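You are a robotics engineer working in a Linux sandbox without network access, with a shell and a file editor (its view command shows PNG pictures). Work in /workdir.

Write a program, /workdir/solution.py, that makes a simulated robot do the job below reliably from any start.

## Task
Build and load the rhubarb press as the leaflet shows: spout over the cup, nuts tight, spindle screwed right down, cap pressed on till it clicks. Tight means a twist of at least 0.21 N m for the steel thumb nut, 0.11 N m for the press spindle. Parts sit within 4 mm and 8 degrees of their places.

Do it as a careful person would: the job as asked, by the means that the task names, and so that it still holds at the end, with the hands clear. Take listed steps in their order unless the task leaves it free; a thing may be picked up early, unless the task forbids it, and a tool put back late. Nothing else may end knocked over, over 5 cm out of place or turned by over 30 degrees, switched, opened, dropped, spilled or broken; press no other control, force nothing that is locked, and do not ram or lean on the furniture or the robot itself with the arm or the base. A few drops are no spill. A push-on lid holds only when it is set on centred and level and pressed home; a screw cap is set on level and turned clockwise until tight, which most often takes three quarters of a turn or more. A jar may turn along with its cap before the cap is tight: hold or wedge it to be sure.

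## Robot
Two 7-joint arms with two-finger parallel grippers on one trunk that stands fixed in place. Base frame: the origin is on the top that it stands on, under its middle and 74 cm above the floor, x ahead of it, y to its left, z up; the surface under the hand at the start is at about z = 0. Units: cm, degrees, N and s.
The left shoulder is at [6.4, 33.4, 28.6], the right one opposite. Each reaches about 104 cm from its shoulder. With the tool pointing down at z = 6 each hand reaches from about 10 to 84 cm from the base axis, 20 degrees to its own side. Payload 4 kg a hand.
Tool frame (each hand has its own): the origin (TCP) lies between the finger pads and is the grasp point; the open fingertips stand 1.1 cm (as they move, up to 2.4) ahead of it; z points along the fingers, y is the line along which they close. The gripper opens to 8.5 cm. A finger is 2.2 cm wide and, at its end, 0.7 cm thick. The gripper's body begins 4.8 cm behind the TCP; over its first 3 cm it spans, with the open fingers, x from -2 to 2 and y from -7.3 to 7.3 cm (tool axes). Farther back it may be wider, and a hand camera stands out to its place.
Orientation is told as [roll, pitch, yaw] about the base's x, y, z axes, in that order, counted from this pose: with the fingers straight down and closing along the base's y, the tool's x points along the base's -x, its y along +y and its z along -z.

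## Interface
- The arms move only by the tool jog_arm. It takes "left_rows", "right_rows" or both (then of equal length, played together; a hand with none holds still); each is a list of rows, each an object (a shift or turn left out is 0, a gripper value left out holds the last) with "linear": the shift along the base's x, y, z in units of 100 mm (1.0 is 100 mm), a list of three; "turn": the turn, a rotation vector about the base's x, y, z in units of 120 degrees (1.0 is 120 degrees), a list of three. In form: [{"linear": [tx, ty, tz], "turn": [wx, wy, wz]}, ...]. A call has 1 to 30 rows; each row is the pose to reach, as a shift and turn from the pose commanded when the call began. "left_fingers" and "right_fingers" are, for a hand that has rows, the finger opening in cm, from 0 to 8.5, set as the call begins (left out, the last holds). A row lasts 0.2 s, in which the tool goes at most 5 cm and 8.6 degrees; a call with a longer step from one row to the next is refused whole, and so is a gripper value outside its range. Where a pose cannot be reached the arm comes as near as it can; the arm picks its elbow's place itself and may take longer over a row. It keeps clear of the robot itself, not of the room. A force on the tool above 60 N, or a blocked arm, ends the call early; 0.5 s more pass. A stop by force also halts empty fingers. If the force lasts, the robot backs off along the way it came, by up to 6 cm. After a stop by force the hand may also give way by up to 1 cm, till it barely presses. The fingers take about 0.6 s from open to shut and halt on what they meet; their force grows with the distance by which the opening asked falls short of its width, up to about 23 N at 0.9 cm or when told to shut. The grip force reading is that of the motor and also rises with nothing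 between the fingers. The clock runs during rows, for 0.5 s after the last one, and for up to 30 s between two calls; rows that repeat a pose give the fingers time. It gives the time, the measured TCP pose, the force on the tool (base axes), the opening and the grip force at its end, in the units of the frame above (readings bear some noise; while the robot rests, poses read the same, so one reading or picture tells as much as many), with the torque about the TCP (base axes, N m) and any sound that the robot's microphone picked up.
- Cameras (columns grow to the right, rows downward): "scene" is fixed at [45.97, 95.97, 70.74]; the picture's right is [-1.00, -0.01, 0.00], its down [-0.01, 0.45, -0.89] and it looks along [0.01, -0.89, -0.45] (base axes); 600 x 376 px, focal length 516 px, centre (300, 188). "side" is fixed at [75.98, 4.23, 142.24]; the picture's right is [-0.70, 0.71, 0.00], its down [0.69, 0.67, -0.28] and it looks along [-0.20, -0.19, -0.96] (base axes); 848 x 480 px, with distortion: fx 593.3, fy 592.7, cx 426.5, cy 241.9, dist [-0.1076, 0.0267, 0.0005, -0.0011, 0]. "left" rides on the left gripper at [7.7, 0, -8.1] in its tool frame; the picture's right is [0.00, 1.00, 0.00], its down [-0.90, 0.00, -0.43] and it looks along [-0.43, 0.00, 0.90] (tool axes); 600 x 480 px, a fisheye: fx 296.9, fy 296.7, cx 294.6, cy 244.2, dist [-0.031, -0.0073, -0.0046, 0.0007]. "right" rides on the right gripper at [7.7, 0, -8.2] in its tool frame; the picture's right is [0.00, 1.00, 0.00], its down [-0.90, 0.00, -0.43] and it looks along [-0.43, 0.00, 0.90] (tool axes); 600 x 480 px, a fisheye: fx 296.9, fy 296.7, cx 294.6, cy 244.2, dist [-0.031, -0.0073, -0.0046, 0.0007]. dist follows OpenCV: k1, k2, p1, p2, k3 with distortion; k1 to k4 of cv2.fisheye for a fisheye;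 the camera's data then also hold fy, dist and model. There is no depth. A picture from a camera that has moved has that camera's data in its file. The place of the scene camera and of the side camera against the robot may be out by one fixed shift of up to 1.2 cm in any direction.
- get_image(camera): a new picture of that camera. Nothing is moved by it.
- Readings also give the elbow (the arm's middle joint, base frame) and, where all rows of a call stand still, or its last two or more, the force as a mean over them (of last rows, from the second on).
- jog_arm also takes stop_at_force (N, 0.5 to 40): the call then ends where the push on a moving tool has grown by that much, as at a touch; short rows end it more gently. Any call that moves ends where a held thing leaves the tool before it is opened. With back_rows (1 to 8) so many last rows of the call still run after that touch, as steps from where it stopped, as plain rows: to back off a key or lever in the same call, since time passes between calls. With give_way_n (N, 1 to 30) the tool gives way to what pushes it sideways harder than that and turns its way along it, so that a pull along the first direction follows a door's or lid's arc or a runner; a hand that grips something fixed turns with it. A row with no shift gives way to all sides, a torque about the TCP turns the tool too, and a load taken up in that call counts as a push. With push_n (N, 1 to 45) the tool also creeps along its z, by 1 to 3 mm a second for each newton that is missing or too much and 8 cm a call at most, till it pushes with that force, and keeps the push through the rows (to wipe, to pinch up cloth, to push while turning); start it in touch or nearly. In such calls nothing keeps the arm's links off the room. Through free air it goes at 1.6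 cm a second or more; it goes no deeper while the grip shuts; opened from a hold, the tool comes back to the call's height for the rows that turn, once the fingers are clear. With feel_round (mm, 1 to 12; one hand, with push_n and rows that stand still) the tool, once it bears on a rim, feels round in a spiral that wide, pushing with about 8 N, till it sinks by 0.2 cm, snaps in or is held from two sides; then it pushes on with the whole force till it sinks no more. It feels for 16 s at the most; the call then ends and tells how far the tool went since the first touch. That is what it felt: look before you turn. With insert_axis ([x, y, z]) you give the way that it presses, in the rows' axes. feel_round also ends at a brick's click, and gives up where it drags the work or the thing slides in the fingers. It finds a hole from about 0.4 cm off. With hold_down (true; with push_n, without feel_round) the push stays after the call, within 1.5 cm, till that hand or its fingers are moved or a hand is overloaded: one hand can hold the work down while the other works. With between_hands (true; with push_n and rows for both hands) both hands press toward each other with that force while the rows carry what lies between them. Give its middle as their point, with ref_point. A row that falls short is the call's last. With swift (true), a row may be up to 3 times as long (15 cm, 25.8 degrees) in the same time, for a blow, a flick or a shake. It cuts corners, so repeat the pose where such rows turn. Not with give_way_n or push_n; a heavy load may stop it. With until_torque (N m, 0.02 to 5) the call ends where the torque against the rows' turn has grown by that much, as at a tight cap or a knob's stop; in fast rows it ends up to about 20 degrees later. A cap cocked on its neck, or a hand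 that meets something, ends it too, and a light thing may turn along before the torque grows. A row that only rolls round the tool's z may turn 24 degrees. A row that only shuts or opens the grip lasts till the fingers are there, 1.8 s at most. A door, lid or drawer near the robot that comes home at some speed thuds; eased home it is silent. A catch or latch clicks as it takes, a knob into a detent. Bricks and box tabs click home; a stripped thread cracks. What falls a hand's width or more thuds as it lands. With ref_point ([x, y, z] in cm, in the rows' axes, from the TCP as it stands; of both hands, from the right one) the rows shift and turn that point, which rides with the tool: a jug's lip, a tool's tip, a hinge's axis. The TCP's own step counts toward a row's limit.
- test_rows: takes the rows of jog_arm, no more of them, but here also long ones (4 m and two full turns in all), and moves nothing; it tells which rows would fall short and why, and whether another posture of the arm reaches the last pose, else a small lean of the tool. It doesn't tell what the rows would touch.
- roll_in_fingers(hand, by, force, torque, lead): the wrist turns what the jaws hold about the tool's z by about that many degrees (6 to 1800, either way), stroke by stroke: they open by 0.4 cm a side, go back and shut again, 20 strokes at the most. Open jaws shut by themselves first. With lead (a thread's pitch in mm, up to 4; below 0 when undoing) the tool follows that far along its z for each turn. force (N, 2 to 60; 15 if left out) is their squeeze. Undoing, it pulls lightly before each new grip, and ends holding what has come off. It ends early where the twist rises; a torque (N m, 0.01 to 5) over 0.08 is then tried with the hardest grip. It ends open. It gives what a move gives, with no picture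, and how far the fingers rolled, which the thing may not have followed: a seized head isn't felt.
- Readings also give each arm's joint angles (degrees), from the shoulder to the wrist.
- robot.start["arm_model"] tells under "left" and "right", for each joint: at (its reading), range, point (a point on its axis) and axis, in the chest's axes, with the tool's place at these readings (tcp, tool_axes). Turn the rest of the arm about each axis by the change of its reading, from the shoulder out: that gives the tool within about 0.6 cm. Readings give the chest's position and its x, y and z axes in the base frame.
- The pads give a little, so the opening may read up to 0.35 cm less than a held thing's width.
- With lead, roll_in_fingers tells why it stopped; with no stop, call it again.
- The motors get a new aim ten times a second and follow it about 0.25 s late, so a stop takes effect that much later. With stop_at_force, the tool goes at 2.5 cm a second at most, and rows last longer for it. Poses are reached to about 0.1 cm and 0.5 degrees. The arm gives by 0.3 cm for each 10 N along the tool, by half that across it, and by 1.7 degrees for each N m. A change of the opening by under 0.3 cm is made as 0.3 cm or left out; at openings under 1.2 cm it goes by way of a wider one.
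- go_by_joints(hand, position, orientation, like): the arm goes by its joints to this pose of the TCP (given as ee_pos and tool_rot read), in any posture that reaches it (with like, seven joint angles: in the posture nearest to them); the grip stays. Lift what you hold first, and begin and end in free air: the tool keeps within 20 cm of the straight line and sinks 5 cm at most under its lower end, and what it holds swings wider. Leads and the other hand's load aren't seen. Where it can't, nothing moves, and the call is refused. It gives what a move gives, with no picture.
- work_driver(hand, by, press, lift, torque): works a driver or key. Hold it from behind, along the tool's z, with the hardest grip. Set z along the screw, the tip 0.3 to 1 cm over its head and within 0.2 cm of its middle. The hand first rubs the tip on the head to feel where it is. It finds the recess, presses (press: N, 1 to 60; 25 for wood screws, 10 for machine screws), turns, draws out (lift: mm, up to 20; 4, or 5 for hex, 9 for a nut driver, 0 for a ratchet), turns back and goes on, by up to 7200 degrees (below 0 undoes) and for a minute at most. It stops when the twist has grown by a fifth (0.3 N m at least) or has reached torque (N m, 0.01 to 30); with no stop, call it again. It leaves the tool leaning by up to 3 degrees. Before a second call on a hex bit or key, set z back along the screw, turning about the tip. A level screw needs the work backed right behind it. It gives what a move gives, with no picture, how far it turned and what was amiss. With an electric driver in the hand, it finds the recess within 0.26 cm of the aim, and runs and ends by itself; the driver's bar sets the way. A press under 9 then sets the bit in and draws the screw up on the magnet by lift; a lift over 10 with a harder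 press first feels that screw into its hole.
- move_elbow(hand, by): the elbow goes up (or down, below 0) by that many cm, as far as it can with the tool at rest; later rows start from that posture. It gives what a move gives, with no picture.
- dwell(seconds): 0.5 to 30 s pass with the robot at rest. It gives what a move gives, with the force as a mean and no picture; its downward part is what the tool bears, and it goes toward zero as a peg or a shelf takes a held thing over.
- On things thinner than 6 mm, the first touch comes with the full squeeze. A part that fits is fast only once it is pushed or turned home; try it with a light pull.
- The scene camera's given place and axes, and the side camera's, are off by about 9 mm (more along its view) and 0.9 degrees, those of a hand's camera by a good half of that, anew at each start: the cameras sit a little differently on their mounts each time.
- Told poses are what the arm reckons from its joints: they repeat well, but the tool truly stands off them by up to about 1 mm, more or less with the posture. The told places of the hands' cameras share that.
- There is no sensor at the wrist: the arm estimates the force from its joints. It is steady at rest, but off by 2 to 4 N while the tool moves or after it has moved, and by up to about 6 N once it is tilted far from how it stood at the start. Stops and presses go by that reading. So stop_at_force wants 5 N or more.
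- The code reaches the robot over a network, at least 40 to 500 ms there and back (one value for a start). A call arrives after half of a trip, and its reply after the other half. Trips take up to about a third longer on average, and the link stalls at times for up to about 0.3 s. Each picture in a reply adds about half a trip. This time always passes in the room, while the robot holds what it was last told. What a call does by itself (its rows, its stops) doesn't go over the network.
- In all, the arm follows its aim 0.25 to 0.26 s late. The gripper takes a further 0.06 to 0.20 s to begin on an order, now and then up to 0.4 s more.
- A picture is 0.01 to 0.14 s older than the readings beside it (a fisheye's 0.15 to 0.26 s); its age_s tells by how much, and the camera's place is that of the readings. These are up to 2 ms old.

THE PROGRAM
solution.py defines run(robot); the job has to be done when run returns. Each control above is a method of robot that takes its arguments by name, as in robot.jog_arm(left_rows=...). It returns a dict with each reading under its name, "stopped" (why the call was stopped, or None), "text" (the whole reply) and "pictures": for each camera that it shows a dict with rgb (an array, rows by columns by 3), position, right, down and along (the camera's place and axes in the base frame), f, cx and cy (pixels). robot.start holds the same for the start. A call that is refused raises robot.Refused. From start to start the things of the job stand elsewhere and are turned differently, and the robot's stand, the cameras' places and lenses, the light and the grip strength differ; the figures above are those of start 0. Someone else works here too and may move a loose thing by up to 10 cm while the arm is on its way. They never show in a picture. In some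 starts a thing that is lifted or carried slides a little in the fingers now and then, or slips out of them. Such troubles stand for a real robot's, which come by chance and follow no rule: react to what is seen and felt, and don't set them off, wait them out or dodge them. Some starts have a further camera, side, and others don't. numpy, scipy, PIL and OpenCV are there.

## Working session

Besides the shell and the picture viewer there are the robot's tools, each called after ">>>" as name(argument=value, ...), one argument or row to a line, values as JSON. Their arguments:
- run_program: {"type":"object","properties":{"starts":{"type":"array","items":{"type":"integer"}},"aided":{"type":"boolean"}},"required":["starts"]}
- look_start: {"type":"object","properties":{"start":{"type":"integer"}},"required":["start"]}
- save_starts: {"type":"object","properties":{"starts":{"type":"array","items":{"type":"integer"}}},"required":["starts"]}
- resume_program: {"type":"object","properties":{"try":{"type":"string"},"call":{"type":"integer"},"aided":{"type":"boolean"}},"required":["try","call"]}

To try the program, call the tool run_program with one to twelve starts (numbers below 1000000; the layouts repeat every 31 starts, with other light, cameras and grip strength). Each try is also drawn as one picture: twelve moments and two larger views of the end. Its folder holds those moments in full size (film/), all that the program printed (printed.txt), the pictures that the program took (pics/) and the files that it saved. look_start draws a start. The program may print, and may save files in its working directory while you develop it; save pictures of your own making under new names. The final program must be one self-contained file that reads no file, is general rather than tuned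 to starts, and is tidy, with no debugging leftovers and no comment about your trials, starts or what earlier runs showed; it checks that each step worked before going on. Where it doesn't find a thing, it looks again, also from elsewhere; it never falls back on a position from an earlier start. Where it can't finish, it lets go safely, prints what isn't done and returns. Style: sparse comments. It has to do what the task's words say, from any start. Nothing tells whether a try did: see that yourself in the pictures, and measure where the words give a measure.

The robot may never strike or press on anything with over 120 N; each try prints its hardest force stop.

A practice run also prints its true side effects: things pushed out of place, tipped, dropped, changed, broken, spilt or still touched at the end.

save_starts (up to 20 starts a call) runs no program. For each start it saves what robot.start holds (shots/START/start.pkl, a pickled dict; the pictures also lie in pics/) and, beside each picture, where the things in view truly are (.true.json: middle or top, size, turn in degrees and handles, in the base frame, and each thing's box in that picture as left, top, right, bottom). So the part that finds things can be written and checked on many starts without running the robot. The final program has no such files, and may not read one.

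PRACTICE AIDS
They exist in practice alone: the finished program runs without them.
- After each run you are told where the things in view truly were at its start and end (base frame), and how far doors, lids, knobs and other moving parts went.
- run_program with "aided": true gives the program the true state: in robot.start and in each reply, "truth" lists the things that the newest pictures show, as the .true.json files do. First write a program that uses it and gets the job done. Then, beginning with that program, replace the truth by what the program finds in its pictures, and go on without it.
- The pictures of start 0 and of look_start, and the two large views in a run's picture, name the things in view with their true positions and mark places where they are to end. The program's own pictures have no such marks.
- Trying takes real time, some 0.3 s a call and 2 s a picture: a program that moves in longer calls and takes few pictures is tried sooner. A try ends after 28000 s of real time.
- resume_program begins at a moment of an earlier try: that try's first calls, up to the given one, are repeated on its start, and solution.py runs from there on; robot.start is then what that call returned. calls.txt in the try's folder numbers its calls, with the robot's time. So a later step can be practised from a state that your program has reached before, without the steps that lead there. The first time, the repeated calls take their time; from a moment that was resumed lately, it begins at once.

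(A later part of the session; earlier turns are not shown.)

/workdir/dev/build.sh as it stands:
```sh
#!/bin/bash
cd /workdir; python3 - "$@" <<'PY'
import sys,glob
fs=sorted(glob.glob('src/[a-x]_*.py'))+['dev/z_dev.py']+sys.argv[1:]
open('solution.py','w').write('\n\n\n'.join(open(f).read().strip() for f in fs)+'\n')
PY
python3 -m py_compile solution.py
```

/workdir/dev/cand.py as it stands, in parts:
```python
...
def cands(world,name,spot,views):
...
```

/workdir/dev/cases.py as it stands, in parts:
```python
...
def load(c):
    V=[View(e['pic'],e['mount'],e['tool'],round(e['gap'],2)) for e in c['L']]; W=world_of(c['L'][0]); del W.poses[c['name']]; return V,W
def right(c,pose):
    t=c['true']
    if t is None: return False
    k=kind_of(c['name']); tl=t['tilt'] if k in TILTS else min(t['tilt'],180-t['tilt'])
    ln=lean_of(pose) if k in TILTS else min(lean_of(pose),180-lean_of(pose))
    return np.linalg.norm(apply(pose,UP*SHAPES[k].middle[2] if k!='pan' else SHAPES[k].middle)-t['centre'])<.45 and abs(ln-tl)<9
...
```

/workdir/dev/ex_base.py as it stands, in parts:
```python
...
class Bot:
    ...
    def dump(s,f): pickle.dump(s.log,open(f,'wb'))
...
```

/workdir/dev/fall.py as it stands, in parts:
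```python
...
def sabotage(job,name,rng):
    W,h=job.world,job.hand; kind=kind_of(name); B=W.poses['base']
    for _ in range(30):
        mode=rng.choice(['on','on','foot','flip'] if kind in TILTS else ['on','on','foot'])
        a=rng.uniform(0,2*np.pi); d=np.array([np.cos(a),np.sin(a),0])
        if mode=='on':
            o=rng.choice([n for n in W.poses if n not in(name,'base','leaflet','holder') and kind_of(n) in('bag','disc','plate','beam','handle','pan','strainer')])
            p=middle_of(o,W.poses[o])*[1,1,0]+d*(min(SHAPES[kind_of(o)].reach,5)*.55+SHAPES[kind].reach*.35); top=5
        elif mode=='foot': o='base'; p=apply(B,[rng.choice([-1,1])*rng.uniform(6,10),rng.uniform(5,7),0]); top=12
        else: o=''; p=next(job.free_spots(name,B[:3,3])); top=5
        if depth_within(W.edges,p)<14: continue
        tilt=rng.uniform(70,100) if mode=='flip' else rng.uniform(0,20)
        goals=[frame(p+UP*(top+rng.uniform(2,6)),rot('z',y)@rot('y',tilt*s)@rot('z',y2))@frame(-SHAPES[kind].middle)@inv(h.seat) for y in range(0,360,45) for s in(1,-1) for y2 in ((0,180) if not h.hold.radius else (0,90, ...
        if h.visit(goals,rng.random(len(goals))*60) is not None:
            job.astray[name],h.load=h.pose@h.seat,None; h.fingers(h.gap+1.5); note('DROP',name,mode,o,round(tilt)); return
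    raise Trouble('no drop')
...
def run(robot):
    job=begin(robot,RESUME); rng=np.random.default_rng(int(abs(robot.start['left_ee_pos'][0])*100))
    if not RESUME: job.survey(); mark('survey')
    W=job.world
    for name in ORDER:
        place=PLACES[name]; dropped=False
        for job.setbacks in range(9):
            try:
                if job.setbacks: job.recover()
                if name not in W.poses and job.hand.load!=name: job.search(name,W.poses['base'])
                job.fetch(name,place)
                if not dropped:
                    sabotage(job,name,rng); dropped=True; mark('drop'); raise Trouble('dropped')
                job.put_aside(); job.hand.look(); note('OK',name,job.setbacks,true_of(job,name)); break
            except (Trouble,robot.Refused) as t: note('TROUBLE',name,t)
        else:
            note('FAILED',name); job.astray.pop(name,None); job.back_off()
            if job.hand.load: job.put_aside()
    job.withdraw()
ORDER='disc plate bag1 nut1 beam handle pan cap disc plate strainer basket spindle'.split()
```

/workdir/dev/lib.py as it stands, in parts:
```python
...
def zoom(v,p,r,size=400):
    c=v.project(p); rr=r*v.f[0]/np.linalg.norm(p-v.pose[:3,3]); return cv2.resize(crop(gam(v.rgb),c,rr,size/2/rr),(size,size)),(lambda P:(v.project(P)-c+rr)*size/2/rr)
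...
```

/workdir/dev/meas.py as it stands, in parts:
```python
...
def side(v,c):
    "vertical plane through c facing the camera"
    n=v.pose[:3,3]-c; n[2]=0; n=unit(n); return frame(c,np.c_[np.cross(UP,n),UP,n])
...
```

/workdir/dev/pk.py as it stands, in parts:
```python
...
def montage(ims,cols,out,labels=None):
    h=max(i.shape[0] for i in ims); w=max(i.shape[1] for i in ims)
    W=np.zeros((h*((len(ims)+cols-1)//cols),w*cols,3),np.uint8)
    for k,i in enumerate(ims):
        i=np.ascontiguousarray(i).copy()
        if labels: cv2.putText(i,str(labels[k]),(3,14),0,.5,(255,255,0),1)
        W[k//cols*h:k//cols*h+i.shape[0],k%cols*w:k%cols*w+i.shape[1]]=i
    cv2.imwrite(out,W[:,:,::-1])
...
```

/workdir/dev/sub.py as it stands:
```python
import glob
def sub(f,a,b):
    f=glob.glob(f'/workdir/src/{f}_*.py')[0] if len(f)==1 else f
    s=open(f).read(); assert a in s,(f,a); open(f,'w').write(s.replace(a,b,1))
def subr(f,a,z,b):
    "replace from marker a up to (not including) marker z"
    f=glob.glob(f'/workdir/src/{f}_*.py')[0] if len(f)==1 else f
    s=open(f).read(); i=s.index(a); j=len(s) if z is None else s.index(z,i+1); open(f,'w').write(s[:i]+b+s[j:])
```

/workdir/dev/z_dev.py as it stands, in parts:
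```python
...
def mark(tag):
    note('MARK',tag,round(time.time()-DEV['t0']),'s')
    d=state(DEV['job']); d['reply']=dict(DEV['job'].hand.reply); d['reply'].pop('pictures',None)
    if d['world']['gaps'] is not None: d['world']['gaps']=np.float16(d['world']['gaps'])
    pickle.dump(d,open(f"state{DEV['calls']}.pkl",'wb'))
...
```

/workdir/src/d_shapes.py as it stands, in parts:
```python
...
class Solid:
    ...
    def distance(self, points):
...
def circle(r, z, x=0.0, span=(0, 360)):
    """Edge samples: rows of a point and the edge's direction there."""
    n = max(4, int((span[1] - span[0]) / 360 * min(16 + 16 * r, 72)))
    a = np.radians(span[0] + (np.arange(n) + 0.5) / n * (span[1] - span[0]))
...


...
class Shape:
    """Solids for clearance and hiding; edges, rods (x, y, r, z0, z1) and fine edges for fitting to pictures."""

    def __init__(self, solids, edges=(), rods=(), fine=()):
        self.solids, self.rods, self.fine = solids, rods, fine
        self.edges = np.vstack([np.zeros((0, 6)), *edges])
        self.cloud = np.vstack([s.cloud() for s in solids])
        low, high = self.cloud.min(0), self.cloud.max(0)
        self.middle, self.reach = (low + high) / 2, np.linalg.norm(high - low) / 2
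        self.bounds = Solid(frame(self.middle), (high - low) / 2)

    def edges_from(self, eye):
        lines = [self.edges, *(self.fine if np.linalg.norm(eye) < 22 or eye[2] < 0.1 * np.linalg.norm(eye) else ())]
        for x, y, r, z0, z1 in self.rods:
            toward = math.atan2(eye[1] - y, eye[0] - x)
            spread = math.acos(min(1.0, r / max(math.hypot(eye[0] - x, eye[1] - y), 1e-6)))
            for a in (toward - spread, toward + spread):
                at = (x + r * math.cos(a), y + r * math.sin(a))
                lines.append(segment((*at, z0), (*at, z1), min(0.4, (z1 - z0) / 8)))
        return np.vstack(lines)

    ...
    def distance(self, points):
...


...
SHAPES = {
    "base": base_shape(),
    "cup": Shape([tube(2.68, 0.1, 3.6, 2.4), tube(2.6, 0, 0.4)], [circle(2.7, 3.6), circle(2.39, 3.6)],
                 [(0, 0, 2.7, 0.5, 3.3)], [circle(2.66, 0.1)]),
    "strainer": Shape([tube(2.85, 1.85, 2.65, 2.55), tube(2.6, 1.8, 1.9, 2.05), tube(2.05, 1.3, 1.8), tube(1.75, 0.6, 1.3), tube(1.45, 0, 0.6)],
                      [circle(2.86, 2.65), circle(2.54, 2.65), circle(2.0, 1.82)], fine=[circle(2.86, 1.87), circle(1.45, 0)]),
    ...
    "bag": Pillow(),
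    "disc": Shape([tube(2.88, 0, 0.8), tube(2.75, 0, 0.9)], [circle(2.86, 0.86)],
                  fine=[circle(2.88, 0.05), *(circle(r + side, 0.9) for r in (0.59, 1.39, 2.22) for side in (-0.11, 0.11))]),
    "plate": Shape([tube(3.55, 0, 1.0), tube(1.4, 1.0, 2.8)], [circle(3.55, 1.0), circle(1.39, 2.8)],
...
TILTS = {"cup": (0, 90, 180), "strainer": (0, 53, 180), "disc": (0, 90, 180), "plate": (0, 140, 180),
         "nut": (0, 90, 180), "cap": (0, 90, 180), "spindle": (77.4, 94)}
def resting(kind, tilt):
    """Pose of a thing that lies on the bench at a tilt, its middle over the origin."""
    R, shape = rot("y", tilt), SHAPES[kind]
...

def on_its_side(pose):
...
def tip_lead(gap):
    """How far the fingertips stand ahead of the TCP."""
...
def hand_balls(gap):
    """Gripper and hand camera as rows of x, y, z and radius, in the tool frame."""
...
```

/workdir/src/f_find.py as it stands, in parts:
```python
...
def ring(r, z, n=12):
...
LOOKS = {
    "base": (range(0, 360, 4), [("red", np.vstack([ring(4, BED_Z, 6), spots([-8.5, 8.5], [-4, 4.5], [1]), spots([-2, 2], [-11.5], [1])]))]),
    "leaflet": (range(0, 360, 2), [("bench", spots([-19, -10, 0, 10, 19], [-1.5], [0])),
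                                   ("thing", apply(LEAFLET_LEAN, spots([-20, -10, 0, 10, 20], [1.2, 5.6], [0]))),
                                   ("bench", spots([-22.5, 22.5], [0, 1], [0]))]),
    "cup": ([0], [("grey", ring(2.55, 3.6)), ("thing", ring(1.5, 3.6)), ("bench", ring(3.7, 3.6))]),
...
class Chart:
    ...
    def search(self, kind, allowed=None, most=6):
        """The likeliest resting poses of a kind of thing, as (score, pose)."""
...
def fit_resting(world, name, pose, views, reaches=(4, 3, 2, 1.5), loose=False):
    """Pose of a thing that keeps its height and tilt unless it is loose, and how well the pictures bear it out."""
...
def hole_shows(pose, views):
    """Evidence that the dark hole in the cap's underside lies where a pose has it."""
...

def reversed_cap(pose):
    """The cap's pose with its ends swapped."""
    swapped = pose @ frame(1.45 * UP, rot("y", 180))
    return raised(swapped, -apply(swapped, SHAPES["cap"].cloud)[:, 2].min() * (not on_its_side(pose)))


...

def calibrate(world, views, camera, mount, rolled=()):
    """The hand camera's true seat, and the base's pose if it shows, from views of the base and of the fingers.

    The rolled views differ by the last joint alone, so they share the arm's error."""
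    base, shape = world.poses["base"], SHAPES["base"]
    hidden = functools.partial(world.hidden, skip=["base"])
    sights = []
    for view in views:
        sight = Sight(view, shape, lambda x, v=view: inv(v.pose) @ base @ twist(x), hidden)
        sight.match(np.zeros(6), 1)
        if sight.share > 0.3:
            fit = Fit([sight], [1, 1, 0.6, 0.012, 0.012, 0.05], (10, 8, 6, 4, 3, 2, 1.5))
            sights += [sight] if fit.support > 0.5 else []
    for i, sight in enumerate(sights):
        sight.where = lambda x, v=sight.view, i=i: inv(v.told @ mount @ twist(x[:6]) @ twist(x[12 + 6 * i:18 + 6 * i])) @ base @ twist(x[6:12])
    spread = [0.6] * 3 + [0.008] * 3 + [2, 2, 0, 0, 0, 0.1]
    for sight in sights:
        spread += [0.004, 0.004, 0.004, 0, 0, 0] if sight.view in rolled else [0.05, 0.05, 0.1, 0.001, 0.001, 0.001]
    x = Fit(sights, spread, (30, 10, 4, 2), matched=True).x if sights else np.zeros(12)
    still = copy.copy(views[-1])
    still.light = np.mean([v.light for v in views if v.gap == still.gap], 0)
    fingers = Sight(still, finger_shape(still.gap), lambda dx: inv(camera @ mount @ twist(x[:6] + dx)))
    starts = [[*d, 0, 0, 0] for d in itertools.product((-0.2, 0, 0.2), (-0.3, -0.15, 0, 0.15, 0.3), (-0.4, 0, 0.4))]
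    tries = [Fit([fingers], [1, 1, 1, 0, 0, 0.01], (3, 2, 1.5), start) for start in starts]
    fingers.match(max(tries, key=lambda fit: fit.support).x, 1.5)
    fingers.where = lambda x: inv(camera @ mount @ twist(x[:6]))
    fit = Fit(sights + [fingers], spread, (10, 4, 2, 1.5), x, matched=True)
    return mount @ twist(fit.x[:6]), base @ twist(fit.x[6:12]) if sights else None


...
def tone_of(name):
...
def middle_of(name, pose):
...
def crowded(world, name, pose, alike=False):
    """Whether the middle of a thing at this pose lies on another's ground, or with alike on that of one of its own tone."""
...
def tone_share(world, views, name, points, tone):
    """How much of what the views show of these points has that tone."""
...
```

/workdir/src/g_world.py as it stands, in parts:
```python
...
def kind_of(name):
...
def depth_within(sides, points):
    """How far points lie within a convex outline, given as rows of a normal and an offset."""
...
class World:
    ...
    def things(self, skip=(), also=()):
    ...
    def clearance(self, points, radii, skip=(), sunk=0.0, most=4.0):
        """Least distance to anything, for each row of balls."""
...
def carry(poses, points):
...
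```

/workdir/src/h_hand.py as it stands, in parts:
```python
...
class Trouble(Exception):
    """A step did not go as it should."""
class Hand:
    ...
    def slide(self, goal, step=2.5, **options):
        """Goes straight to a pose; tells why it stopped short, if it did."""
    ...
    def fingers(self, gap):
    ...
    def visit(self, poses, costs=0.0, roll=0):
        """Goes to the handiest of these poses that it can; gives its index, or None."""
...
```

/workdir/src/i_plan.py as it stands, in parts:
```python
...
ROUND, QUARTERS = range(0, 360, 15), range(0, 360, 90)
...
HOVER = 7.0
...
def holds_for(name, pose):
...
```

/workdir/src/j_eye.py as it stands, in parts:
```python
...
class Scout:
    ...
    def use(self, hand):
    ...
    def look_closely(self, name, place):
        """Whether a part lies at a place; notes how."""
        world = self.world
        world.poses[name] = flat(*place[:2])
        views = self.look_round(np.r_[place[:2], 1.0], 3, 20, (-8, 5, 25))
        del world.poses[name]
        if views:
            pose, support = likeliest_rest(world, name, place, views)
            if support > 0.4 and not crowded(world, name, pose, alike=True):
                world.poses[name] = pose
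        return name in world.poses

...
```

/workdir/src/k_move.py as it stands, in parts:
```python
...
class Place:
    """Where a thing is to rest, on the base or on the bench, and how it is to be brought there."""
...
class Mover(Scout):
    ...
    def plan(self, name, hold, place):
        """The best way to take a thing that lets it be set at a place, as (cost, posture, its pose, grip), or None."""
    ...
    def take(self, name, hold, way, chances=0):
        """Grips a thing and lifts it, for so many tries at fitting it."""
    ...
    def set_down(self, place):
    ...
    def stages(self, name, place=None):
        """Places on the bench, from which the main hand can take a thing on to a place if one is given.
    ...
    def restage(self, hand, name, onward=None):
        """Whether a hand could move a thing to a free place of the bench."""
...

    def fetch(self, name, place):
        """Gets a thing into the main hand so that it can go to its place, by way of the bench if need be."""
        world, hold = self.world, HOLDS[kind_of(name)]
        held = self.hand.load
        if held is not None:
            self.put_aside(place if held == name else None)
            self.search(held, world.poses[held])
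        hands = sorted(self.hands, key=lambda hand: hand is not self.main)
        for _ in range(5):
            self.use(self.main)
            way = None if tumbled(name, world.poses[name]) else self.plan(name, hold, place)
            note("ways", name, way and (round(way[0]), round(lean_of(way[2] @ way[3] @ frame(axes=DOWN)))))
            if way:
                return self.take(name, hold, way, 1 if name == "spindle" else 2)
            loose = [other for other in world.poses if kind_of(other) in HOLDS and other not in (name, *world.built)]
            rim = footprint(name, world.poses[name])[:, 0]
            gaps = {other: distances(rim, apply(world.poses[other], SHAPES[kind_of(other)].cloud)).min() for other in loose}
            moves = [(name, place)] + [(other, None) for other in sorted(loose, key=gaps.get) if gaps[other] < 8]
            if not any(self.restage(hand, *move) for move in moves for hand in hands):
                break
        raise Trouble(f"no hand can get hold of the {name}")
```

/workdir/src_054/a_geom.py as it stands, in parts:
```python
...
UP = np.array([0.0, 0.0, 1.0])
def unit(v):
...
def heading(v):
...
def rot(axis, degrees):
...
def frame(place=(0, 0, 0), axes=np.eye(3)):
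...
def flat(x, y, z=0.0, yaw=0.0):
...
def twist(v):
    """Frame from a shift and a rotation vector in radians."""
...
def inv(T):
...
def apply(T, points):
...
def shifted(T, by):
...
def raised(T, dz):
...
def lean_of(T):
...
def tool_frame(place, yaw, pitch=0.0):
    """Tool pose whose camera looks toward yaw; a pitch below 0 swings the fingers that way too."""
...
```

```bash
cd /workdir; cat > dev/feat.py <<'E'
exec(open('/workdir/dev/cases.py').read())
C=pickle.load(open('/tmp/cases.pkl','rb')); R=pickle.load(open('/tmp/cands.pkl','rb'))
def feats(W,V,name,pose):
    k=kind_of(name); S=SHAPES[k]; pts=apply(pose,S.middle+.85*(S.cloud-S.middle))
    tone=tone_share(W,V,name,pts,tone_of(name)); bench=tone_share(W,V,name,pts,'bench')
    cl=apply(pose,S.cloud); gap=W.clearance(cl[None],np.zeros(1),most=6)[0] if False else min([cl[:,2].min()]+[s.distance(apply(inv(T),cl)).min() for s,T in W.things([name])])
    return tone,bench,gap,cl[:,2].min()
F=[]
for c,r in zip(C,R):
    V,W=load(c); F.append([(*x,*feats(W,V,c['name'],x[1]),right(c,x[1])) for x in r])
pickle.dump(F,open('/tmp/feats.pkl','wb'))
by=collections.defaultdict(list)
for c,f in zip(C,F):
    g=[x for x in f if x[-1]]
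    if g: b=max(g,key=lambda x:x[3]); by[kind_of(c['name'])].append([b[2],b[3],np.mean(b[4]),*b[5:9]])
for k,v in by.items(): v=np.array(v); print(k,len(v),'min',v.min(0),'max',v.max(0)[3:])
print('--- cases where the top evidence is wrong')
for i,(c,f) in enumerate(zip(C,F)):
    b=max(f,key=lambda x:x[3]); g=[x for x in f if x[-1]]
    if not b[-1]:
        s=lambda x:f"{x[0]} t{lean_of(x[1]):.0f} s{x[2]:.2f} e{x[3]:.0f} sh{np.mean(x[4]):.2f} tone{x[5]:.2f} b{x[6]:.2f} gap{x[7]:.1f} z{x[8]:.1f}"
        print(i,c['run'][:3],c['name'],c['true'] and (c['true']['tilt'],c['true']['centre'][2]),'|',s(b),'|',s(max(g,key=lambda x:x[3])) if g else '-')
E
python dev/feat.py
```

```text
nut 28 min [ 0.51 61.44  0.59  0.58  0.04 -0.43 -0.43] max [0.88 0.22 0.15 0.15]
cap 10 min [ 0.61 54.34  0.67  0.93  0.   -0.08 -0.08] max [0.99 0.   0.05 0.05]
cup 12 min [ 0.62 89.16  0.55  0.71  0.   -0.26 -0.26] max [1.   0.09 0.05 0.05]
strainer 11 min [  0.66 102.62   0.65   0.41   0.    -0.02  -0.02] max [0.59 0.   0.11 0.43]
spindle 6 min [ 0.52 77.54  0.64  0.46  0.   -0.07 -0.07] max [0.54 0.03 0.12 0.16]
disc 7 min [ 0.76 94.28  0.21  0.91  0.   -0.08 -0.08] max [ 1.    0.   -0.    2.74]
plate 6 min [  0.71 141.86   0.56   0.45   0.    -0.21  -0.21] max [ 0.63  0.   -0.11 -0.11]
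bag 6 min [ 0.64 49.8   0.56  0.94  0.   -0.35 -0.14] max [0.98 0.   0.02 0.15]
beam 3 min [  0.78 158.01   0.7    0.83   0.    -0.07  -0.06] max [ 0.99  0.   -0.04  0.06]
pan 2 min [  0.83 242.94   0.65   0.93   0.02  -0.14  -0.  ] max [ 0.94  0.04 -0.    1.24]
basket 3 min [ 0.59 62.35  0.63  0.49  0.01 -1.52  0.01] max [0.57 0.06 0.02 0.05]
handle 2 min [ 0.82 98.01  0.94  0.75  0.06 -0.17 -0.1 ] max [ 0.89  0.12 -0.1   0.08]
--- cases where the top evidence is wrong
3 037 cap (0, 0.9) | again t22 s0.83 e97 sh0.79 tone0.94 b0.00 gap-2.1 z-2.1 | flat t0 s0.61 e54 sh0.82 tone0.95 b0.00 gap0.0 z0.0
4 037 cup (90, 2.7) | again t90 s0.77 e200 sh0.84 tone0.99 b0.00 gap0.7 z0.7 | flat t90 s0.76 e195 sh0.84 tone1.00 b0.00 gap0.1 z0.1
11 038 cap (0, 0.9) | again t178 s0.77 e89 sh0.83 tone0.97 b0.00 gap-0.4 z-0.4 | again t1 s0.77 e88 sh0.82 tone0.97 b0.00 gap-0.1 z-0.1
22 038 cap (0, 0.9) | loose t179 s0.82 e99 sh0.82 tone0.97 b0.00 gap-0.3 z-0.3 | loose t1 s0.82 e99 sh0.83 tone0.97 b0.00 gap-0.0 z-0.0
24 038 cap (0, 0.9) | again t179 s0.81 e96 sh0.83 tone0.96 b0.00 gap-0.3 z-0.3 | loose t2 s0.80 e96 sh0.83 tone0.96 b0.00 gap-0.1 z-0.1
42 049 cap None | loose t97 s0.36 e3 sh0.78 tone0.40 b0.00 gap-0.3 z-0.3 | -
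43 049 cap None | loose t1 s0.37 e5 sh0.77 tone0.68 b0.00 gap1.0 z1.0 | -
44 049 cap None | loose t89 s0.40 e12 sh0.77 tone0.40 b0.00 gap-0.2 z-0.2 | -
63 056 handle None | again t73 s0.90 e43 sh1.00 tone0.90 b0.02 gap1.4 z1.4 | -
68 056 disc (0, 3.3) | again t176 s0.40 e14 sh0.22 tone0.52 b0.00 gap-0.7 z0.6 | -
69 056 disc (0, 3.3) | loose t171 s0.47 e16 sh0.11 tone0.64 b0.00 gap-0.5 z-0.2 | -
70 056 disc None | loose t91 s0.71 e141 sh0.91 tone0.88 b0.00 gap-0.8 z0.0 | -
71 056 disc None | again t79 s0.83 e158 sh0.91 tone0.00 b0.50 gap-1.0 z-1.0 | -
74 056 strainer (0, 3.5) | again t66 s0.28 e-30 sh0.60 tone0.33 b0.05 gap-0.5 z0.2 | -
75 056 strainer None | loose t13 s0.35 e-0 sh0.73 tone0.21 b0.00 gap0.1 z0.1 | -
76 056 strainer None | loose t12 s0.35 e0 sh0.73 tone0.19 b0.00 gap0.1 z0.1 | -
100 056 pan (7, 1.9) | loose t7 s0.78 e164 sh0.55 tone0.94 b0.01 gap-0.3 z0.0 | -
102 056 cap None | again t24 s0.53 e21 sh0.43 tone0.48 b0.13 gap-0.7 z-0.7 | -
103 056 disc (160, 1.4) | loose t90 s0.62 e125 sh0.43 tone0.35 b0.17 gap1.2 z2.0 | loose t160 s0.76 e94 sh0.21 tone0.91 b0.00 gap-0.0 z-0.0
```

```bash
cd /workdir; cat > /tmp/v.py <<'E'
exec(open('/workdir/dev/cases.py').read())
C=pickle.load(open('/tmp/cases.pkl','rb')); F=pickle.load(open('/tmp/feats.pkl','rb')); ims=[]
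for i in map(int,sys.argv[1:]):
    c=C[i]; V,W=load(c); b=max(F[i],key=lambda x:x[3])
    for v in V[:2]:
        im,px=zoom(v,c['spot']+UP,8,330); im=im.copy()
        for q in px(apply(b[1],SHAPES[kind_of(c['name'])].edges[:,:3])): cv2.circle(im,tuple(map(int,q)),1,(0,255,255),-1)
        ims.append(im)
montage(ims,4,'/workdir/pics/m1.png')
E
python /tmp/v.py 63 70 68 74 102 103
```

```text
(no output)
```

View /workdir/pics/m1.png

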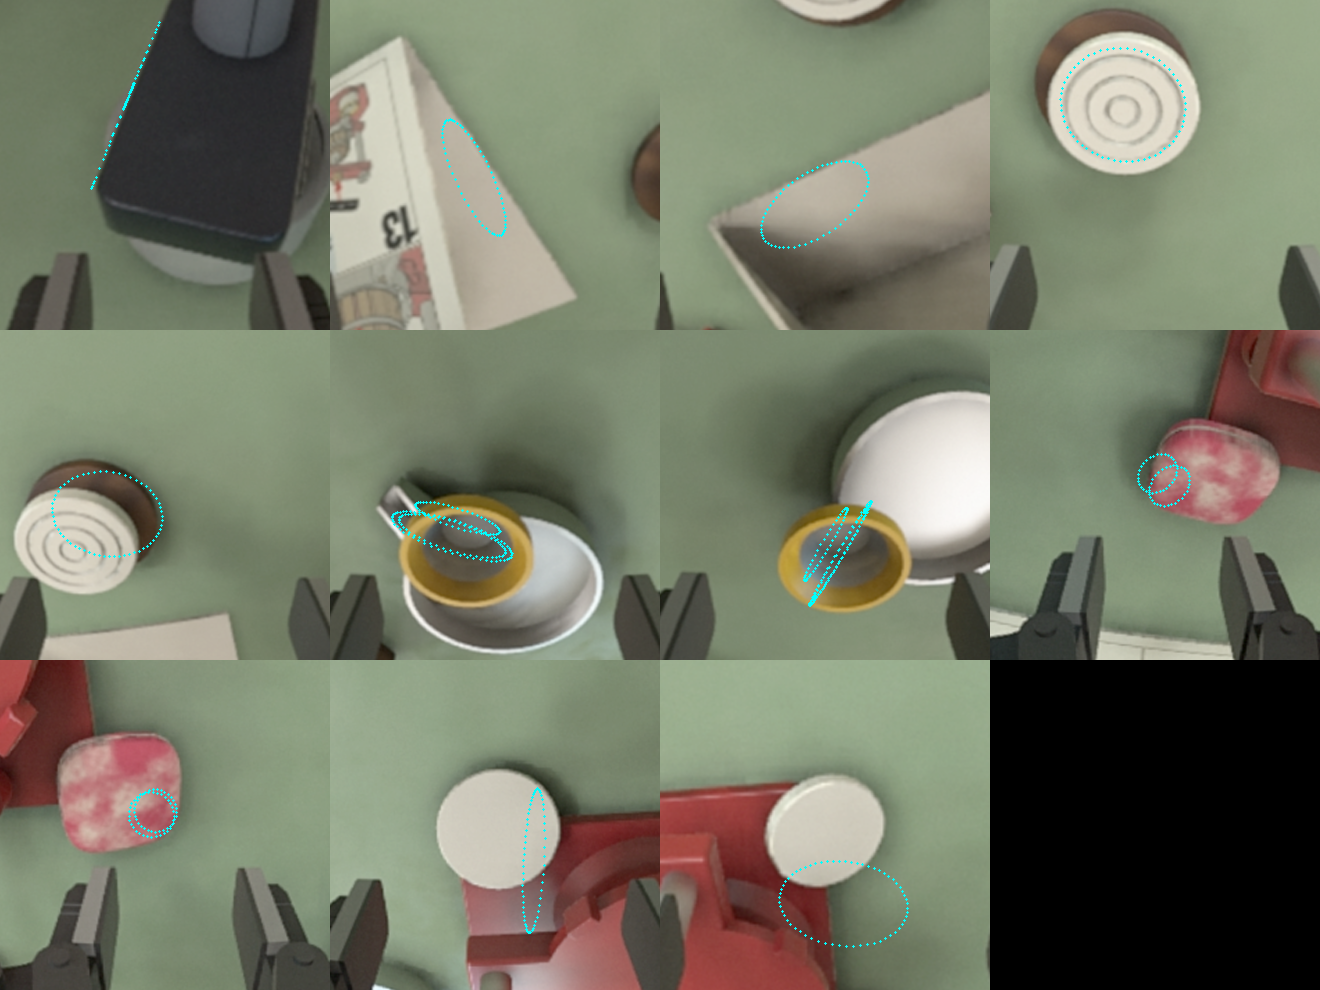

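```bash
cd /workdir; python - <<'E'
import sys; sys.path.insert(0,'dev')
from sub import *
sub('d','''    """Solids for clearance and hiding; edges, rods (x, y, r, z0, z1) and fine edges for fitting to pictures."""

    def __init__(self, solids, edges=(), rods=(), fine=()):
        self.solids, self.rods, self.fine = solids, rods, fine''','''    """Solids for clearance and hiding; edges, rods (x, y, r, z0, z1), fine edges and grooves for fitting to pictures."""

    def __init__(self, solids, edges=(), rods=(), fine=(), grooves=()):
        self.solids, self.rods, self.fine, self.grooves = solids, rods, fine, grooves''')
sub('d','''        lines = [self.edges, *(self.fine if np.linalg.norm(eye) < 22 or eye[2] < 0.1 * np.linalg.norm(eye) else ())]
''','''        near, steepness = np.linalg.norm(eye) < 22, unit(eye)[2]
        lines = [self.edges, *(self.fine if near or steepness < 0.1 else ()), *(self.grooves if near and steepness > 0.4 else ())]
''')
sub('d','''[circle(2.86, 0.86)],
                  fine=[circle(2.88, 0.05), *(circle(r + side, 0.9) for r in (0.59, 1.39, 2.22) for side in (-0.11, 0.11))]),''','''[circle(2.86, 0.86)], fine=[circle(2.88, 0.05)],
                  grooves=[circle(r + side, 0.9) for r in (0.59, 1.39, 2.22) for side in (-0.11, 0.11)]),''')
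subr('f','def reversed_cap(','def calibrate','''def lowest(name, pose):
    return apply(pose, SHAPES[kind_of(name)].cloud)[:, 2].min()


def reversed_cap(pose):
    """The cap's pose with its ends swapped."""
    swapped = pose @ frame(1.45 * UP, rot("y", 180))
    return swapped if on_its_side(pose) else raised(swapped, lowest("cap", pose) - lowest("cap", swapped))


def lies_firm(world, name, pose):
    """Whether a thing at this pose neither sinks into the bench nor floats."""
    cloud = apply(pose, SHAPES[kind_of(name)].cloud)
    gaps = [shape.distance(apply(inv(at), cloud)).min() for shape, at in world.things([name])]
    return lowest(name, pose) > -0.3 and min(lowest(name, pose), *gaps) < 0.6


def leaning(name, pose):
    """Poses like this one in which a thing is propped up on one side."""
    middle = middle_of(name, pose)
    poses = [frame(middle) @ twist([0, 0, 0, *axis]) @ frame(-middle) @ pose for axis in np.vstack([ring(0.2, 0, 6), ring(0.45, 0, 8)])]
    return [raised(pose, -lowest(name, pose)) for pose in poses]


def likeliest_rest(world, name, spot, views):
    """How a thing lies at about this spot, on the bench or on something else, or None if it doesn't."""
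    kind = kind_of(name)
    shape, offsets = SHAPES[kind], [(0, 0, 0), *ring(0.35 * SHAPES[kind].reach, 0, 5)]

    def rated(start, loose):
        pose, fit = fit_resting(world, name, start, views, (12, 8, 5, 3, 2, 1.5), loose)
        share = tone_share(world, views, name, apply(pose, 0.85 * shape.cloud + 0.15 * shape.middle), tone_of(name))
        return min(fit.evidence, share * fit.evidence) - 500 * (loose and not lies_firm(world, name, pose)), pose, fit.support

    def likeliest(starts, loose=False):
        return max((rated(start, loose) for start in starts), key=lambda found: found[0])

    def lying(rest, places, step):
        yaws = range(0, 360, 15 * step) if on_its_side(rest) else LOOKS[kind][0][::step * step]
        return [flat(*place[:2], 0, yaw) @ rest for place in places for yaw in yaws]

    rests = [resting(kind, tilt) for tilt in TILTS.get(kind, [0])]
    rough = likeliest(start for rest in rests for start in lying(rest, spot + offsets, 2))
    level = [likeliest(lying(rest, [apply(rough[1], UP * shape.middle[2])], 1)) for rest in rests]
    starts = []
    for _, pose, _ in level:
        centred = shifted(pose, (spot - middle_of(name, pose)) * [1, 1, 0])
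        starts += leaning(name, pose) + leaning(name, centred) + [shifted(centred, offset + UP * dz) for offset in offsets for dz in (0.9, 1.8, 2.7)]
    free = likeliest(starts, loose=True)[1]
    faces = [free @ frame(shape.middle) @ frame(axes=rot("y", flip)) @ frame(-shape.middle) for flip in ((0, 180) if kind in TILTS else [0])]
    free = likeliest((shifted(face, offset) for face in faces for offset in [0, 0.6 * UP, -0.6 * UP, *ring(0.6, 0.3, 4)]), loose=True)
    merit, pose, support = max([rough, *level], key=lambda found: found[0])
    note("rests", name, support, [round(f[0]) for f in level], "free", free[2], round(free[0]), lean_of(free[1]), lowest(name, free[1]), middle_of(name, free[1]))
    if free[0] > max(1.3 * merit, 0) + 10:
        merit, pose, support = free
        if kind in TILTS:
            pose = frame(pose[:3, 3], rot("z", heading(pose[:3, 2])) @ rot("y", lean_of(pose)))
    if kind == "cap" and hole_shows(reversed_cap(pose), views) > hole_shows(pose, views):
        pose = fit_resting(world, name, reversed_cap(pose), views)[0]
    return pose if merit > 8 and support > 0.42 and not crowded(world, name, pose, alike=True) else None


''')
subr('j','        if views:\n            pose, support = likeliest_rest','        return name in world.poses','''        pose = likeliest_rest(world, name, place, views) if views else None
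        if pose is not None:
            world.poses[name] = pose
''')
sub('k','''    def fetch(self, name, place):''','''    def drag(self, hand, name):
        """Whether the shut fingertips of a hand could draw a hemmed-in thing into the open."""
        world, pose, balls = self.world, self.world.poses[name], hand_balls(0.0)
        cloud, middle, shifts = apply(pose, SHAPES[kind_of(name)].cloud), middle_of(name, pose), ring(6, 0, 18)
        room = np.array([world.clearance(cloud + t * shifts[:, None], np.zeros(len(cloud)), [name], sunk=9) for t in np.linspace(0, 1, 7)])
        good = (room.min(0) > min(room[0, 0], 0.3) - 0.15) & (room[-1] > room[0] + 1) & (depth_within(world.edges, middle + shifts) > 8)
        if not good.any():
            return False
        shift, above = shifts[np.argmax(np.where(good, room.sum(0), -np.inf))], cloud[:, 2].max() - middle[2]
        ways = list(itertools.product(ROUND, (0, 15, 30, 45)))
        tools = np.array([tool_frame(middle, *way) @ flat(0, 0, -tip_lead(0.0)) for way in ways])
        steps = np.vstack([np.linspace(0 * UP, end, 7) for end in (shift, UP * (above + HOVER))])
        room = np.min([world.clearance(carry(tools, balls[:, :3]) + step, balls[:, 3], [name], sunk=9) for step in steps], 0)
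        self.use(hand)
        hand.fingers(0.0)
        i = hand.visit([raised(tool, above + HOVER) for tool in tools], np.where(room > 0.1, np.array(ways)[:, 1] - 15 * room, np.inf))
        if i is None:
            return False
        note("drag", hand.side, name, ways[i], shift)
        if not hand.slide(raised(tools[i], above + 1.2), stop_at_force=9):
            hand.slide(tools[i], 0.15, stop_at_force=5)
            hand.slide(shifted(hand.aim, shift), 0.3, push_n=5, insert_axis=[0, 0, -1])
        hand.slide(raised(hand.aim, above + HOVER))
        self.search(name, shifted(pose, shift))
        return True

    def fetch(self, name, place):''')
sub('k','''            if not any(self.restage(hand, *move) for move in moves for hand in hands):
                break
''','''            if not any(self.restage(hand, *move) for move in moves for hand in hands) and not any(self.drag(hand, name) for hand in hands):
                break
        self.astray[name] = world.poses[name]
''')
E
cat > dev/cand2.py <<'E'
exec(open('/workdir/dev/cases.py').read())
N=[]
def note(*a,**k): N.append(a)
def work(c):
    V,W=load(c); t=time.time(); p=likeliest_rest(W,c['name'],c['spot'],V); return p,N[-1],time.time()-t
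if __name__=='__main__':
    import multiprocessing as mp
    C=pickle.load(open('/tmp/cases.pkl','rb')); t=time.time()
    if len(sys.argv)>1: C=[c for c in C if c['run'][:3] in sys.argv[1:]]
    with mp.Pool(2) as P: R=P.map(work,C,1)
    print(len(C),time.time()-t,max(r[2] for r in R))
    for i,(c,(p,n,_)) in enumerate(zip(C,R)):
        if (p is None)!=(c['true'] is None) or p is not None and not right(c,p): print(i,c['run'],c['p'],c['name'],c['true'] and (c['true']['tilt'],c['true']['centre']),'|',p is not None and (round(lean_of(p)),middle_of(c['name'],p)),[np.round(x,2) if not isinstance(x,str) else x for x in n[2:]])
    print('least merit',sorted(round(max(*n[3],n[6])) for p,n,_ in R if p is not None)[:10],'rejected',sorted(round(max(*n[3],n[6])) for p,n,_ in R if p is None)[-6:])
E
OMP_NUM_THREADS=1 OPENBLAS_NUM_THREADS=1 timeout 3000 python dev/cand2.py
```

```text
Still running in the background as job /tmp/bash_jobs.1000/7afb7c73f5df (pid 12772).
```

```bash
cat /tmp/bash_jobs.1000/7afb7c73f5df/std*
```

```text
109 761.2040305137634 20.25397777557373
68 056_start33 132 disc (0, [51.1, -74.4, 3.3]) | False [np.float64(0.3), array([-33, -16,  -5]), 'free', np.float64(0.39), np.int64(5), np.float64(177.4), np.float64(0.73), array([ 49.63, -74.76,   1.31])]
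69 056_start33 136 disc (0, [51.1, -74.4, 3.3]) | False [np.float64(0.32), array([-45, -11,  -1]), 'free', np.float64(0.33), np.int64(-2), np.float64(171.38), np.float64(0.33), array([ 50.1 , -74.72,   1.18])]
71 056_start33 144 disc None | (101, array([ 29.21, -92.43,   3.12])) [np.float64(0.29), array([-15,  -2, -26]), 'free', np.float64(0.61), np.int64(21), np.float64(101.07), np.float64(0.25), array([ 29.21, -92.43,   3.12])]
102 056_start54 111 cap None | (90, array([ 20.95, -52.68,   1.08])) [np.float64(0.44), array([ 3, 10,  1]), 'free', np.float64(0.53), np.int64(22), np.float64(146.96), np.float64(0.13), array([ 21.19, -52.35,   1.12])]
106 056_start54 147 basket (20, [34.5, -9.3, 4.2]) | False [np.float64(0.34), array([-1]), 'free', np.float64(0.4), np.int64(8), np.float64(16.53), np.float64(-0.28), array([34.61, -9.29,  3.71])]
least merit [21, 22, 39, 40, 40, 41, 43, 45, 45, 45] rejected [1, 3, 5, 5, 6, 8]
```

```bash
cd /workdir; cat > /tmp/v2.py <<'E'
exec(open('/workdir/dev/cases.py').read())
C=pickle.load(open('/tmp/cases.pkl','rb'))
for i in (67,68,69):
    c=C[i]; V,W=load(c); print(i,c['name'],c['spot'],len(V),W.poses['plate'][:3,3],[t['centre'] for t in c['L'][0]['truth'] if 'plate' in t['name']])
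    for d in (0,.5,1):
        p,f=fit_resting(W,'disc',flat(51.1+d,-74.4,2.8),V,(12,8,5,3,2,1.5),True); print(p[:3,3],lean_of(p),f.support,f.evidence,[round(s.share,2) for s in f.sights],lies_firm(W,'disc',p),[np.linalg.norm(v.pose[:3,3]-p[:3,3]).round(1) for v in V])
E
python /tmp/v2.py
```

```text
67 disc [ 51.78 -75.31   0.  ] 3 [ 50.64 -73.9    0.  ] [[50.5, -74.0, 1.4]]
[ 51.09 -74.33   2.76] 0.5211373600959253 0.7883142694065216 372.2138719179173 [np.float64(0.72), np.float64(0.81), np.float64(0.87)] True [np.float64(18.7), np.float64(19.3), np.float64(18.5)]
[ 51.09 -74.33   2.76] 0.5262523578398135 0.7879630303432872 371.91672367042105 [np.float64(0.72), np.float64(0.81), np.float64(0.87)] True [np.float64(18.7), np.float64(19.3), np.float64(18.5)]
[ 51.96 -74.38   2.72] 6.092760634311163 0.26308142344736196 -73.26305725871609 [np.float64(0.76), np.float64(0.79), np.float64(0.88)] True [np.float64(19.1), np.float64(18.9), np.float64(18.2)]
68 disc [ 48.07 -77.57   0.  ] 3 [ 50.56 -73.92   0.  ] [[50.5, -74.0, 1.4]]
[ 51.09 -74.31   2.77] 0.3190771540608602 0.8051241900281997 435.5884772869026 [np.float64(0.91), np.float64(0.9), np.float64(0.9)] True [np.float64(16.4), np.float64(19.8), np.float64(21.4)]
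[ 51.3  -74.31   2.74] 1.114434713072018 0.5545618760757253 196.14290602409042 [np.float64(0.91), np.float64(0.89), np.float64(0.9)] True [np.float64(16.4), np.float64(19.8), np.float64(21.5)]
[ 51.76 -74.2    2.54] 8.804245727534646 0.3122718930471774 -34.40397349822864 [np.float64(0.91), np.float64(0.89), np.float64(0.89)] True [np.float64(16.4), np.float64(20.0), np.float64(22.0)]
69 disc [ 50.32 -76.32   0.  ] 3 [ 50.56 -73.92   0.  ] [[50.5, -74.0, 1.4]]
[ 51.1  -74.32   2.76] 0.455898917139735 0.8280519206522013 459.8517919054612 [np.float64(0.91), np.float64(0.91), np.float64(0.9)] True [np.float64(19.5), np.float64(19.6), np.float64(17.9)]
[ 51.34 -74.32   2.75] 8.54547961877633 0.3741504256109538 24.56025816090468 [np.float64(0.91), np.float64(0.91), np.float64(0.9)] True [np.float64(19.6), np.float64(19.6), np.float64(17.8)]
[ 51.98 -74.37   2.72] 4.637450988660762 0.28177687165168225 -64.02598008603674 [np.float64(0.91), np.float64(0.91), np.float64(0.9)] True [np.float64(20.0), np.float64(19.6), np.float64(17.5)]
```

```bash
cd /workdir; python - <<'E'
import sys; sys.path.insert(0,'dev')
from sub import *
sub('f','merit > 8 and support > 0.42','merit > 10 * len(views) and support > 0.42')
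sub('dev/fall.py',"mode=rng.choice(['on','on','foot','flip'] if kind in TILTS else ['on','on','foot'])","mode=MODE[0]")
sub('dev/fall.py',"        if depth_within(W.edges,p)<14: continue\n        tilt=rng.uniform(70,100) if mode=='flip' else rng.uniform(0,20)","        if depth_within(W.edges,p)<14: continue\n        tilt=rng.uniform(0,20)")
sub('dev/fall.py',"    for name in ORDER:\n","    for name,MODE[0] in ORDER:\n        if name.startswith('@'): continue\n")
sub('dev/fall.py',"                job.fetch(name,place)\n","                if MODE[0]=='flip' and not dropped:\n                    flip(job,name); dropped=True; raise Trouble('dropped')\n                job.fetch(name,place)\n")
subr('dev/fall.py',"ORDER='disc",None,'''def flip(job,name):
    kind=kind_of(name); W=job.world; hold=holds_for(name,frame(axes=rot('y',90)))[-1]
    for tilt in (104,100,96):
        for s in job.stages(name):
            stage=Place(flat(*s.rest[:2,3])@resting(kind,tilt),ROUND,on_base=False,drop=.3)
            way=job.plan(name,hold,stage)
            if way:
                job.take(name,hold,way); job.set_down(stage); job.astray[name]=W.poses.pop(name); note('DROP',name,'flip',tilt); mark('drop'); return
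    raise Trouble('no flip')
MODE=[0]
ORDER=[('disc','flip'),('plate','flip'),('bag1','foot'),('nut1','foot'),('cap','foot'),('handle','foot')]
''')
E
dev/build.sh dev/fall.py
```

```text
(no output)
```

>>> run_program(
  starts=[33,36,47,54],
  aided=true,
)

```text
start 33: the program ran to its end; ended at 2588 s after 1000 calls; force stops 0; side effects: none; picture: runs/057_start33/film.png
truly, at the start (base frame, cm): press base middle [55.9, -35.4, 9.2], turned 137.0 degrees; juice cup middle [54.7, -13.8, 1.8], turned -40.0 degrees; juice strainer middle [25.3, -0.8, 1.3], turned 128.0 degrees; juice pan middle [78.1, -44.0, 1.1], turned -26.0 degrees; press basket middle [93.7, -49.8, 2.9], turned -172.0 degrees; rhubarb pulp bag middle [65.1, -49.4, 0.9], turned 127.0 degrees; drain disc middle [73.8, -77.9, 0.5], turned -11.0 degrees; rhubarb pulp bag middle [69.8, -59.7, 0.9], turned 126.0 degrees; press plate middle [60.1, -66.2, 1.4], turned 149.0 degrees; press beam middle [24.9, -16.2, 0.9], turned -137.0 degrees; press handle middle [36.3, -29.7, 0.7], turned 154.0 degrees; steel thumb nut middle [43.3, -19.4, 0.8], turned -35.0 degrees; steel thumb nut middle [43.5, -28.0, 0.8], turned 131.0 degrees; press spindle middle [40.3, -7.7, 1.4], turned 125.0 degrees; spindle cap middle [35.4, 0.2, 0.9], turned 60.0 degrees; rhubarb press leaflet middle [31.9, -49.5, 13.3], turned 134.0 degrees
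truly, at the end (base frame, cm):

start 36: the program ran to its end; ended at 2382 s after 1038 calls; force stops 0; side effects: none; picture: runs/057_start36/film.png
truly, at the start (base frame, cm): press base middle [54.1, -35.7, 9.2], turned 135.0 degrees; juice cup middle [47.4, -11.6, 1.8], turned 33.0 degrees; juice strainer middle [58.2, -17.4, 1.3], turned -10.0 degrees; juice pan middle [66.6, -52.1, 1.1], turned 137.0 degrees; press basket middle [82.8, -47.1, 2.9], turned 111.0 degrees; rhubarb pulp bag middle [45.2, -51.4, 0.9], turned -108.0 degrees; drain disc middle [77.6, -66.9, 0.5], turned 134.0 degrees; rhubarb pulp bag middle [52.5, -58.6, 0.9], turned -21.0 degrees; press plate middle [57.7, -70.2, 1.4], turned 102.0 degrees; press beam middle [20.4, -14.4, 0.9], turned 129.0 degrees; press handle middle [27.6, -33.6, 0.7], turned -48.0 degrees; steel thumb nut middle [36.5, -23.6, 0.8], turned 49.0 degrees; steel thumb nut middle [41.1, -44.5, 0.8], turned -73.0 degrees; press spindle middle [43.0, -19.9, 1.4], turned 121.0 degrees; spindle cap middle [37.6, -2.4, 0.9], turned 34.0 degrees; rhubarb press leaflet middle [27.7, -59.5, 13.3], turned 127.0 degrees
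truly, at the end (base frame, cm): press base middle [54.1, -35.7, 9.2], turned 135.0 degrees; juice cup middle [47.4, -11.6, 1.8], turned 33.0 degrees; juice strainer middle [58.2, -17.4, 1.3], turned -10.0 degrees; juice pan middle [66.6, -52.1, 1.1], turned 137.0 degrees; press basket middle [82.8, -47.1, 2.9], turned 111.0 degrees; rhubarb pulp bag middle [45.2, -51.4, 0.9], turned -108.0 degrees; drain disc middle [24.8, -2.2, 0.5], turned 162.0 degrees; rhubarb pulp bag middle [54.7, -62.1, 0.9], turned -75.0 degrees; press plate middle [21.7, 12.8, 1.4], turned -50.0 degrees; press beam middle [20.4, -14.4, 0.9], turned 129.0 degrees; press handle middle [34.0, -48.0, 1.1], turned -79.0 degrees; steel thumb nut middle [36.5, -23.6, 0.8], turned 49.0 degrees; steel thumb nut middle [33.8, 6.7, 0.8], turned 157.0 degrees; press spindle middle [43.0, -19.9, 1.4], turned 121.0 degrees; spindle cap middle [52.3, -46.2, 1.9], turned -23.0 degrees

start 47: the program ran to its end; ended at 777 s after 333 calls; force stops 0; side effects: pr plate is still touched; picture: runs/057_start47/film.png
truly, at the start (base frame, cm): press base middle [53.9, -34.7, 9.2], turned 138.0 degrees; juice cup middle [58.4, -16.9, 1.8], turned 45.0 degrees; juice strainer middle [12.5, -13.4, 1.3], turned 92.0 degrees; juice pan middle [75.3, -41.0, 1.1], turned 137.0 degrees; press basket middle [91.6, -51.4, 2.9], turned 146.0 degrees; rhubarb pulp bag middle [68.1, -71.3, 0.9], turned 84.0 degrees; drain disc middle [78.9, -58.3, 0.5], turned 68.0 degrees; rhubarb pulp bag middle [58.4, -57.5, 0.9], turned 39.0 degrees; press plate middle [42.0, -47.5, 1.4], turned 175.0 degrees; press beam middle [28.9, 0.2, 0.9], turned 40.0 degrees; press handle middle [50.5, -10.0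, 0.7], turned 165.0 degrees; steel thumb nut middle [34.2, -23.6, 0.8], turned 136.0 degrees; steel thumb nut middle [35.0, -32.3, 0.8], turned 50.0 degrees; press spindle middle [42.9, -17.2, 1.4], turned -82.0 degrees; spindle cap middle [39.3, 1.4, 0.9], turned -113.0 degrees; rhubarb press leaflet middle [33.2, -63.3, 13.3], turned 137.0 degrees
truly, at the end (base frame, cm): press base middle [53.9, -34.7, 9.2], turned 138.0 degrees; juice cup middle [58.4, -16.9, 1.8], turned 45.0 degrees; juice strainer middle [12.5, -13.4, 1.3], turned 92.0 degrees; juice pan middle [75.3, -41.0, 1.1], turned 137.0 degrees; press basket middle [91.6, -51.4, 2.9], turned 146.0 degrees; rhubarb pulp bag middle [68.1, -71.3, 0.9], turned 84.0 degrees; drain disc middle [21.6, 13.8, 0.5], turned 138.0 degrees; rhubarb pulp bag middle [58.4, -57.5, 0.9], turned 39.0 degrees; press plate middle [45.7, 16.5, 53.5], turned -72.0 degrees; press beam middle [28.9, 0.2, 0.9], turned 40.0 degrees; press handle middle [50.5, -10.0, 0.7], turned 165.0 degrees; steel thumb nut middle [34.2, -23.6, 0.8], turned 136.0 degrees; steel thumb nut middle [35.0, -32.3, 0.8], turned 50.0 degrees; press spindle middle [42.9, -17.2, 1.4], turned -82.0 degrees; spindle cap middle [39.3, 1.4, 0.9], turned -113.0 degrees
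EXC Trouble('there is no room to put the plate down') put_aside:1856 < run:2352 < run:2293

start 54: the program ran to its end; ended at 1939 s after 847 calls; force stops 0; side effects: none; picture: runs/057_start54/film.png
truly, at the start (base frame, cm): press base middle [33.5, -62.1, 9.2], turned 94.0 degrees; juice cup middle [48.3, -59.3, 1.8], turned -92.0 degrees; juice strainer middle [50.4, -69.7, 1.3], turned -91.0 degrees; juice pan middle [45.7, -82.8, 1.1], turned 78.0 degrees; press basket middle [38.5, -97.3, 2.9], turned 1.0 degrees; rhubarb pulp bag middle [16.5, -64.1, 0.9], turned -66.0 degrees; drain disc middle [27.3, -85.7, 0.5], turned 107.0 degrees; rhubarb pulp bag middle [21.1, -94.7, 0.9], turned -160.0 degrees; press plate middle [16.9, -73.9, 1.4], turned -173.0 degrees; press beam middle [39.1, -21.3, 0.9], turned -130.0 degrees; press handle middle [21.6, -45.5, 0.7], turned -159.0 degrees; steel thumb nut middle [40.6, -45.3, 0.8], turned -11.0 degrees; steel thumb nut middle [33.7, -43.6, 0.8], turned 79.0 degrees; press spindle middle [24.0, -31.4, 1.4], turned 141.0 degrees; spindle cap middle [48.5, -34.7, 0.9], turned -81.0 degrees; rhubarb press leaflet middle [-0.5, -61.3, 13.3], turned 93.0 degrees
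truly, at the end (base frame, cm):
```

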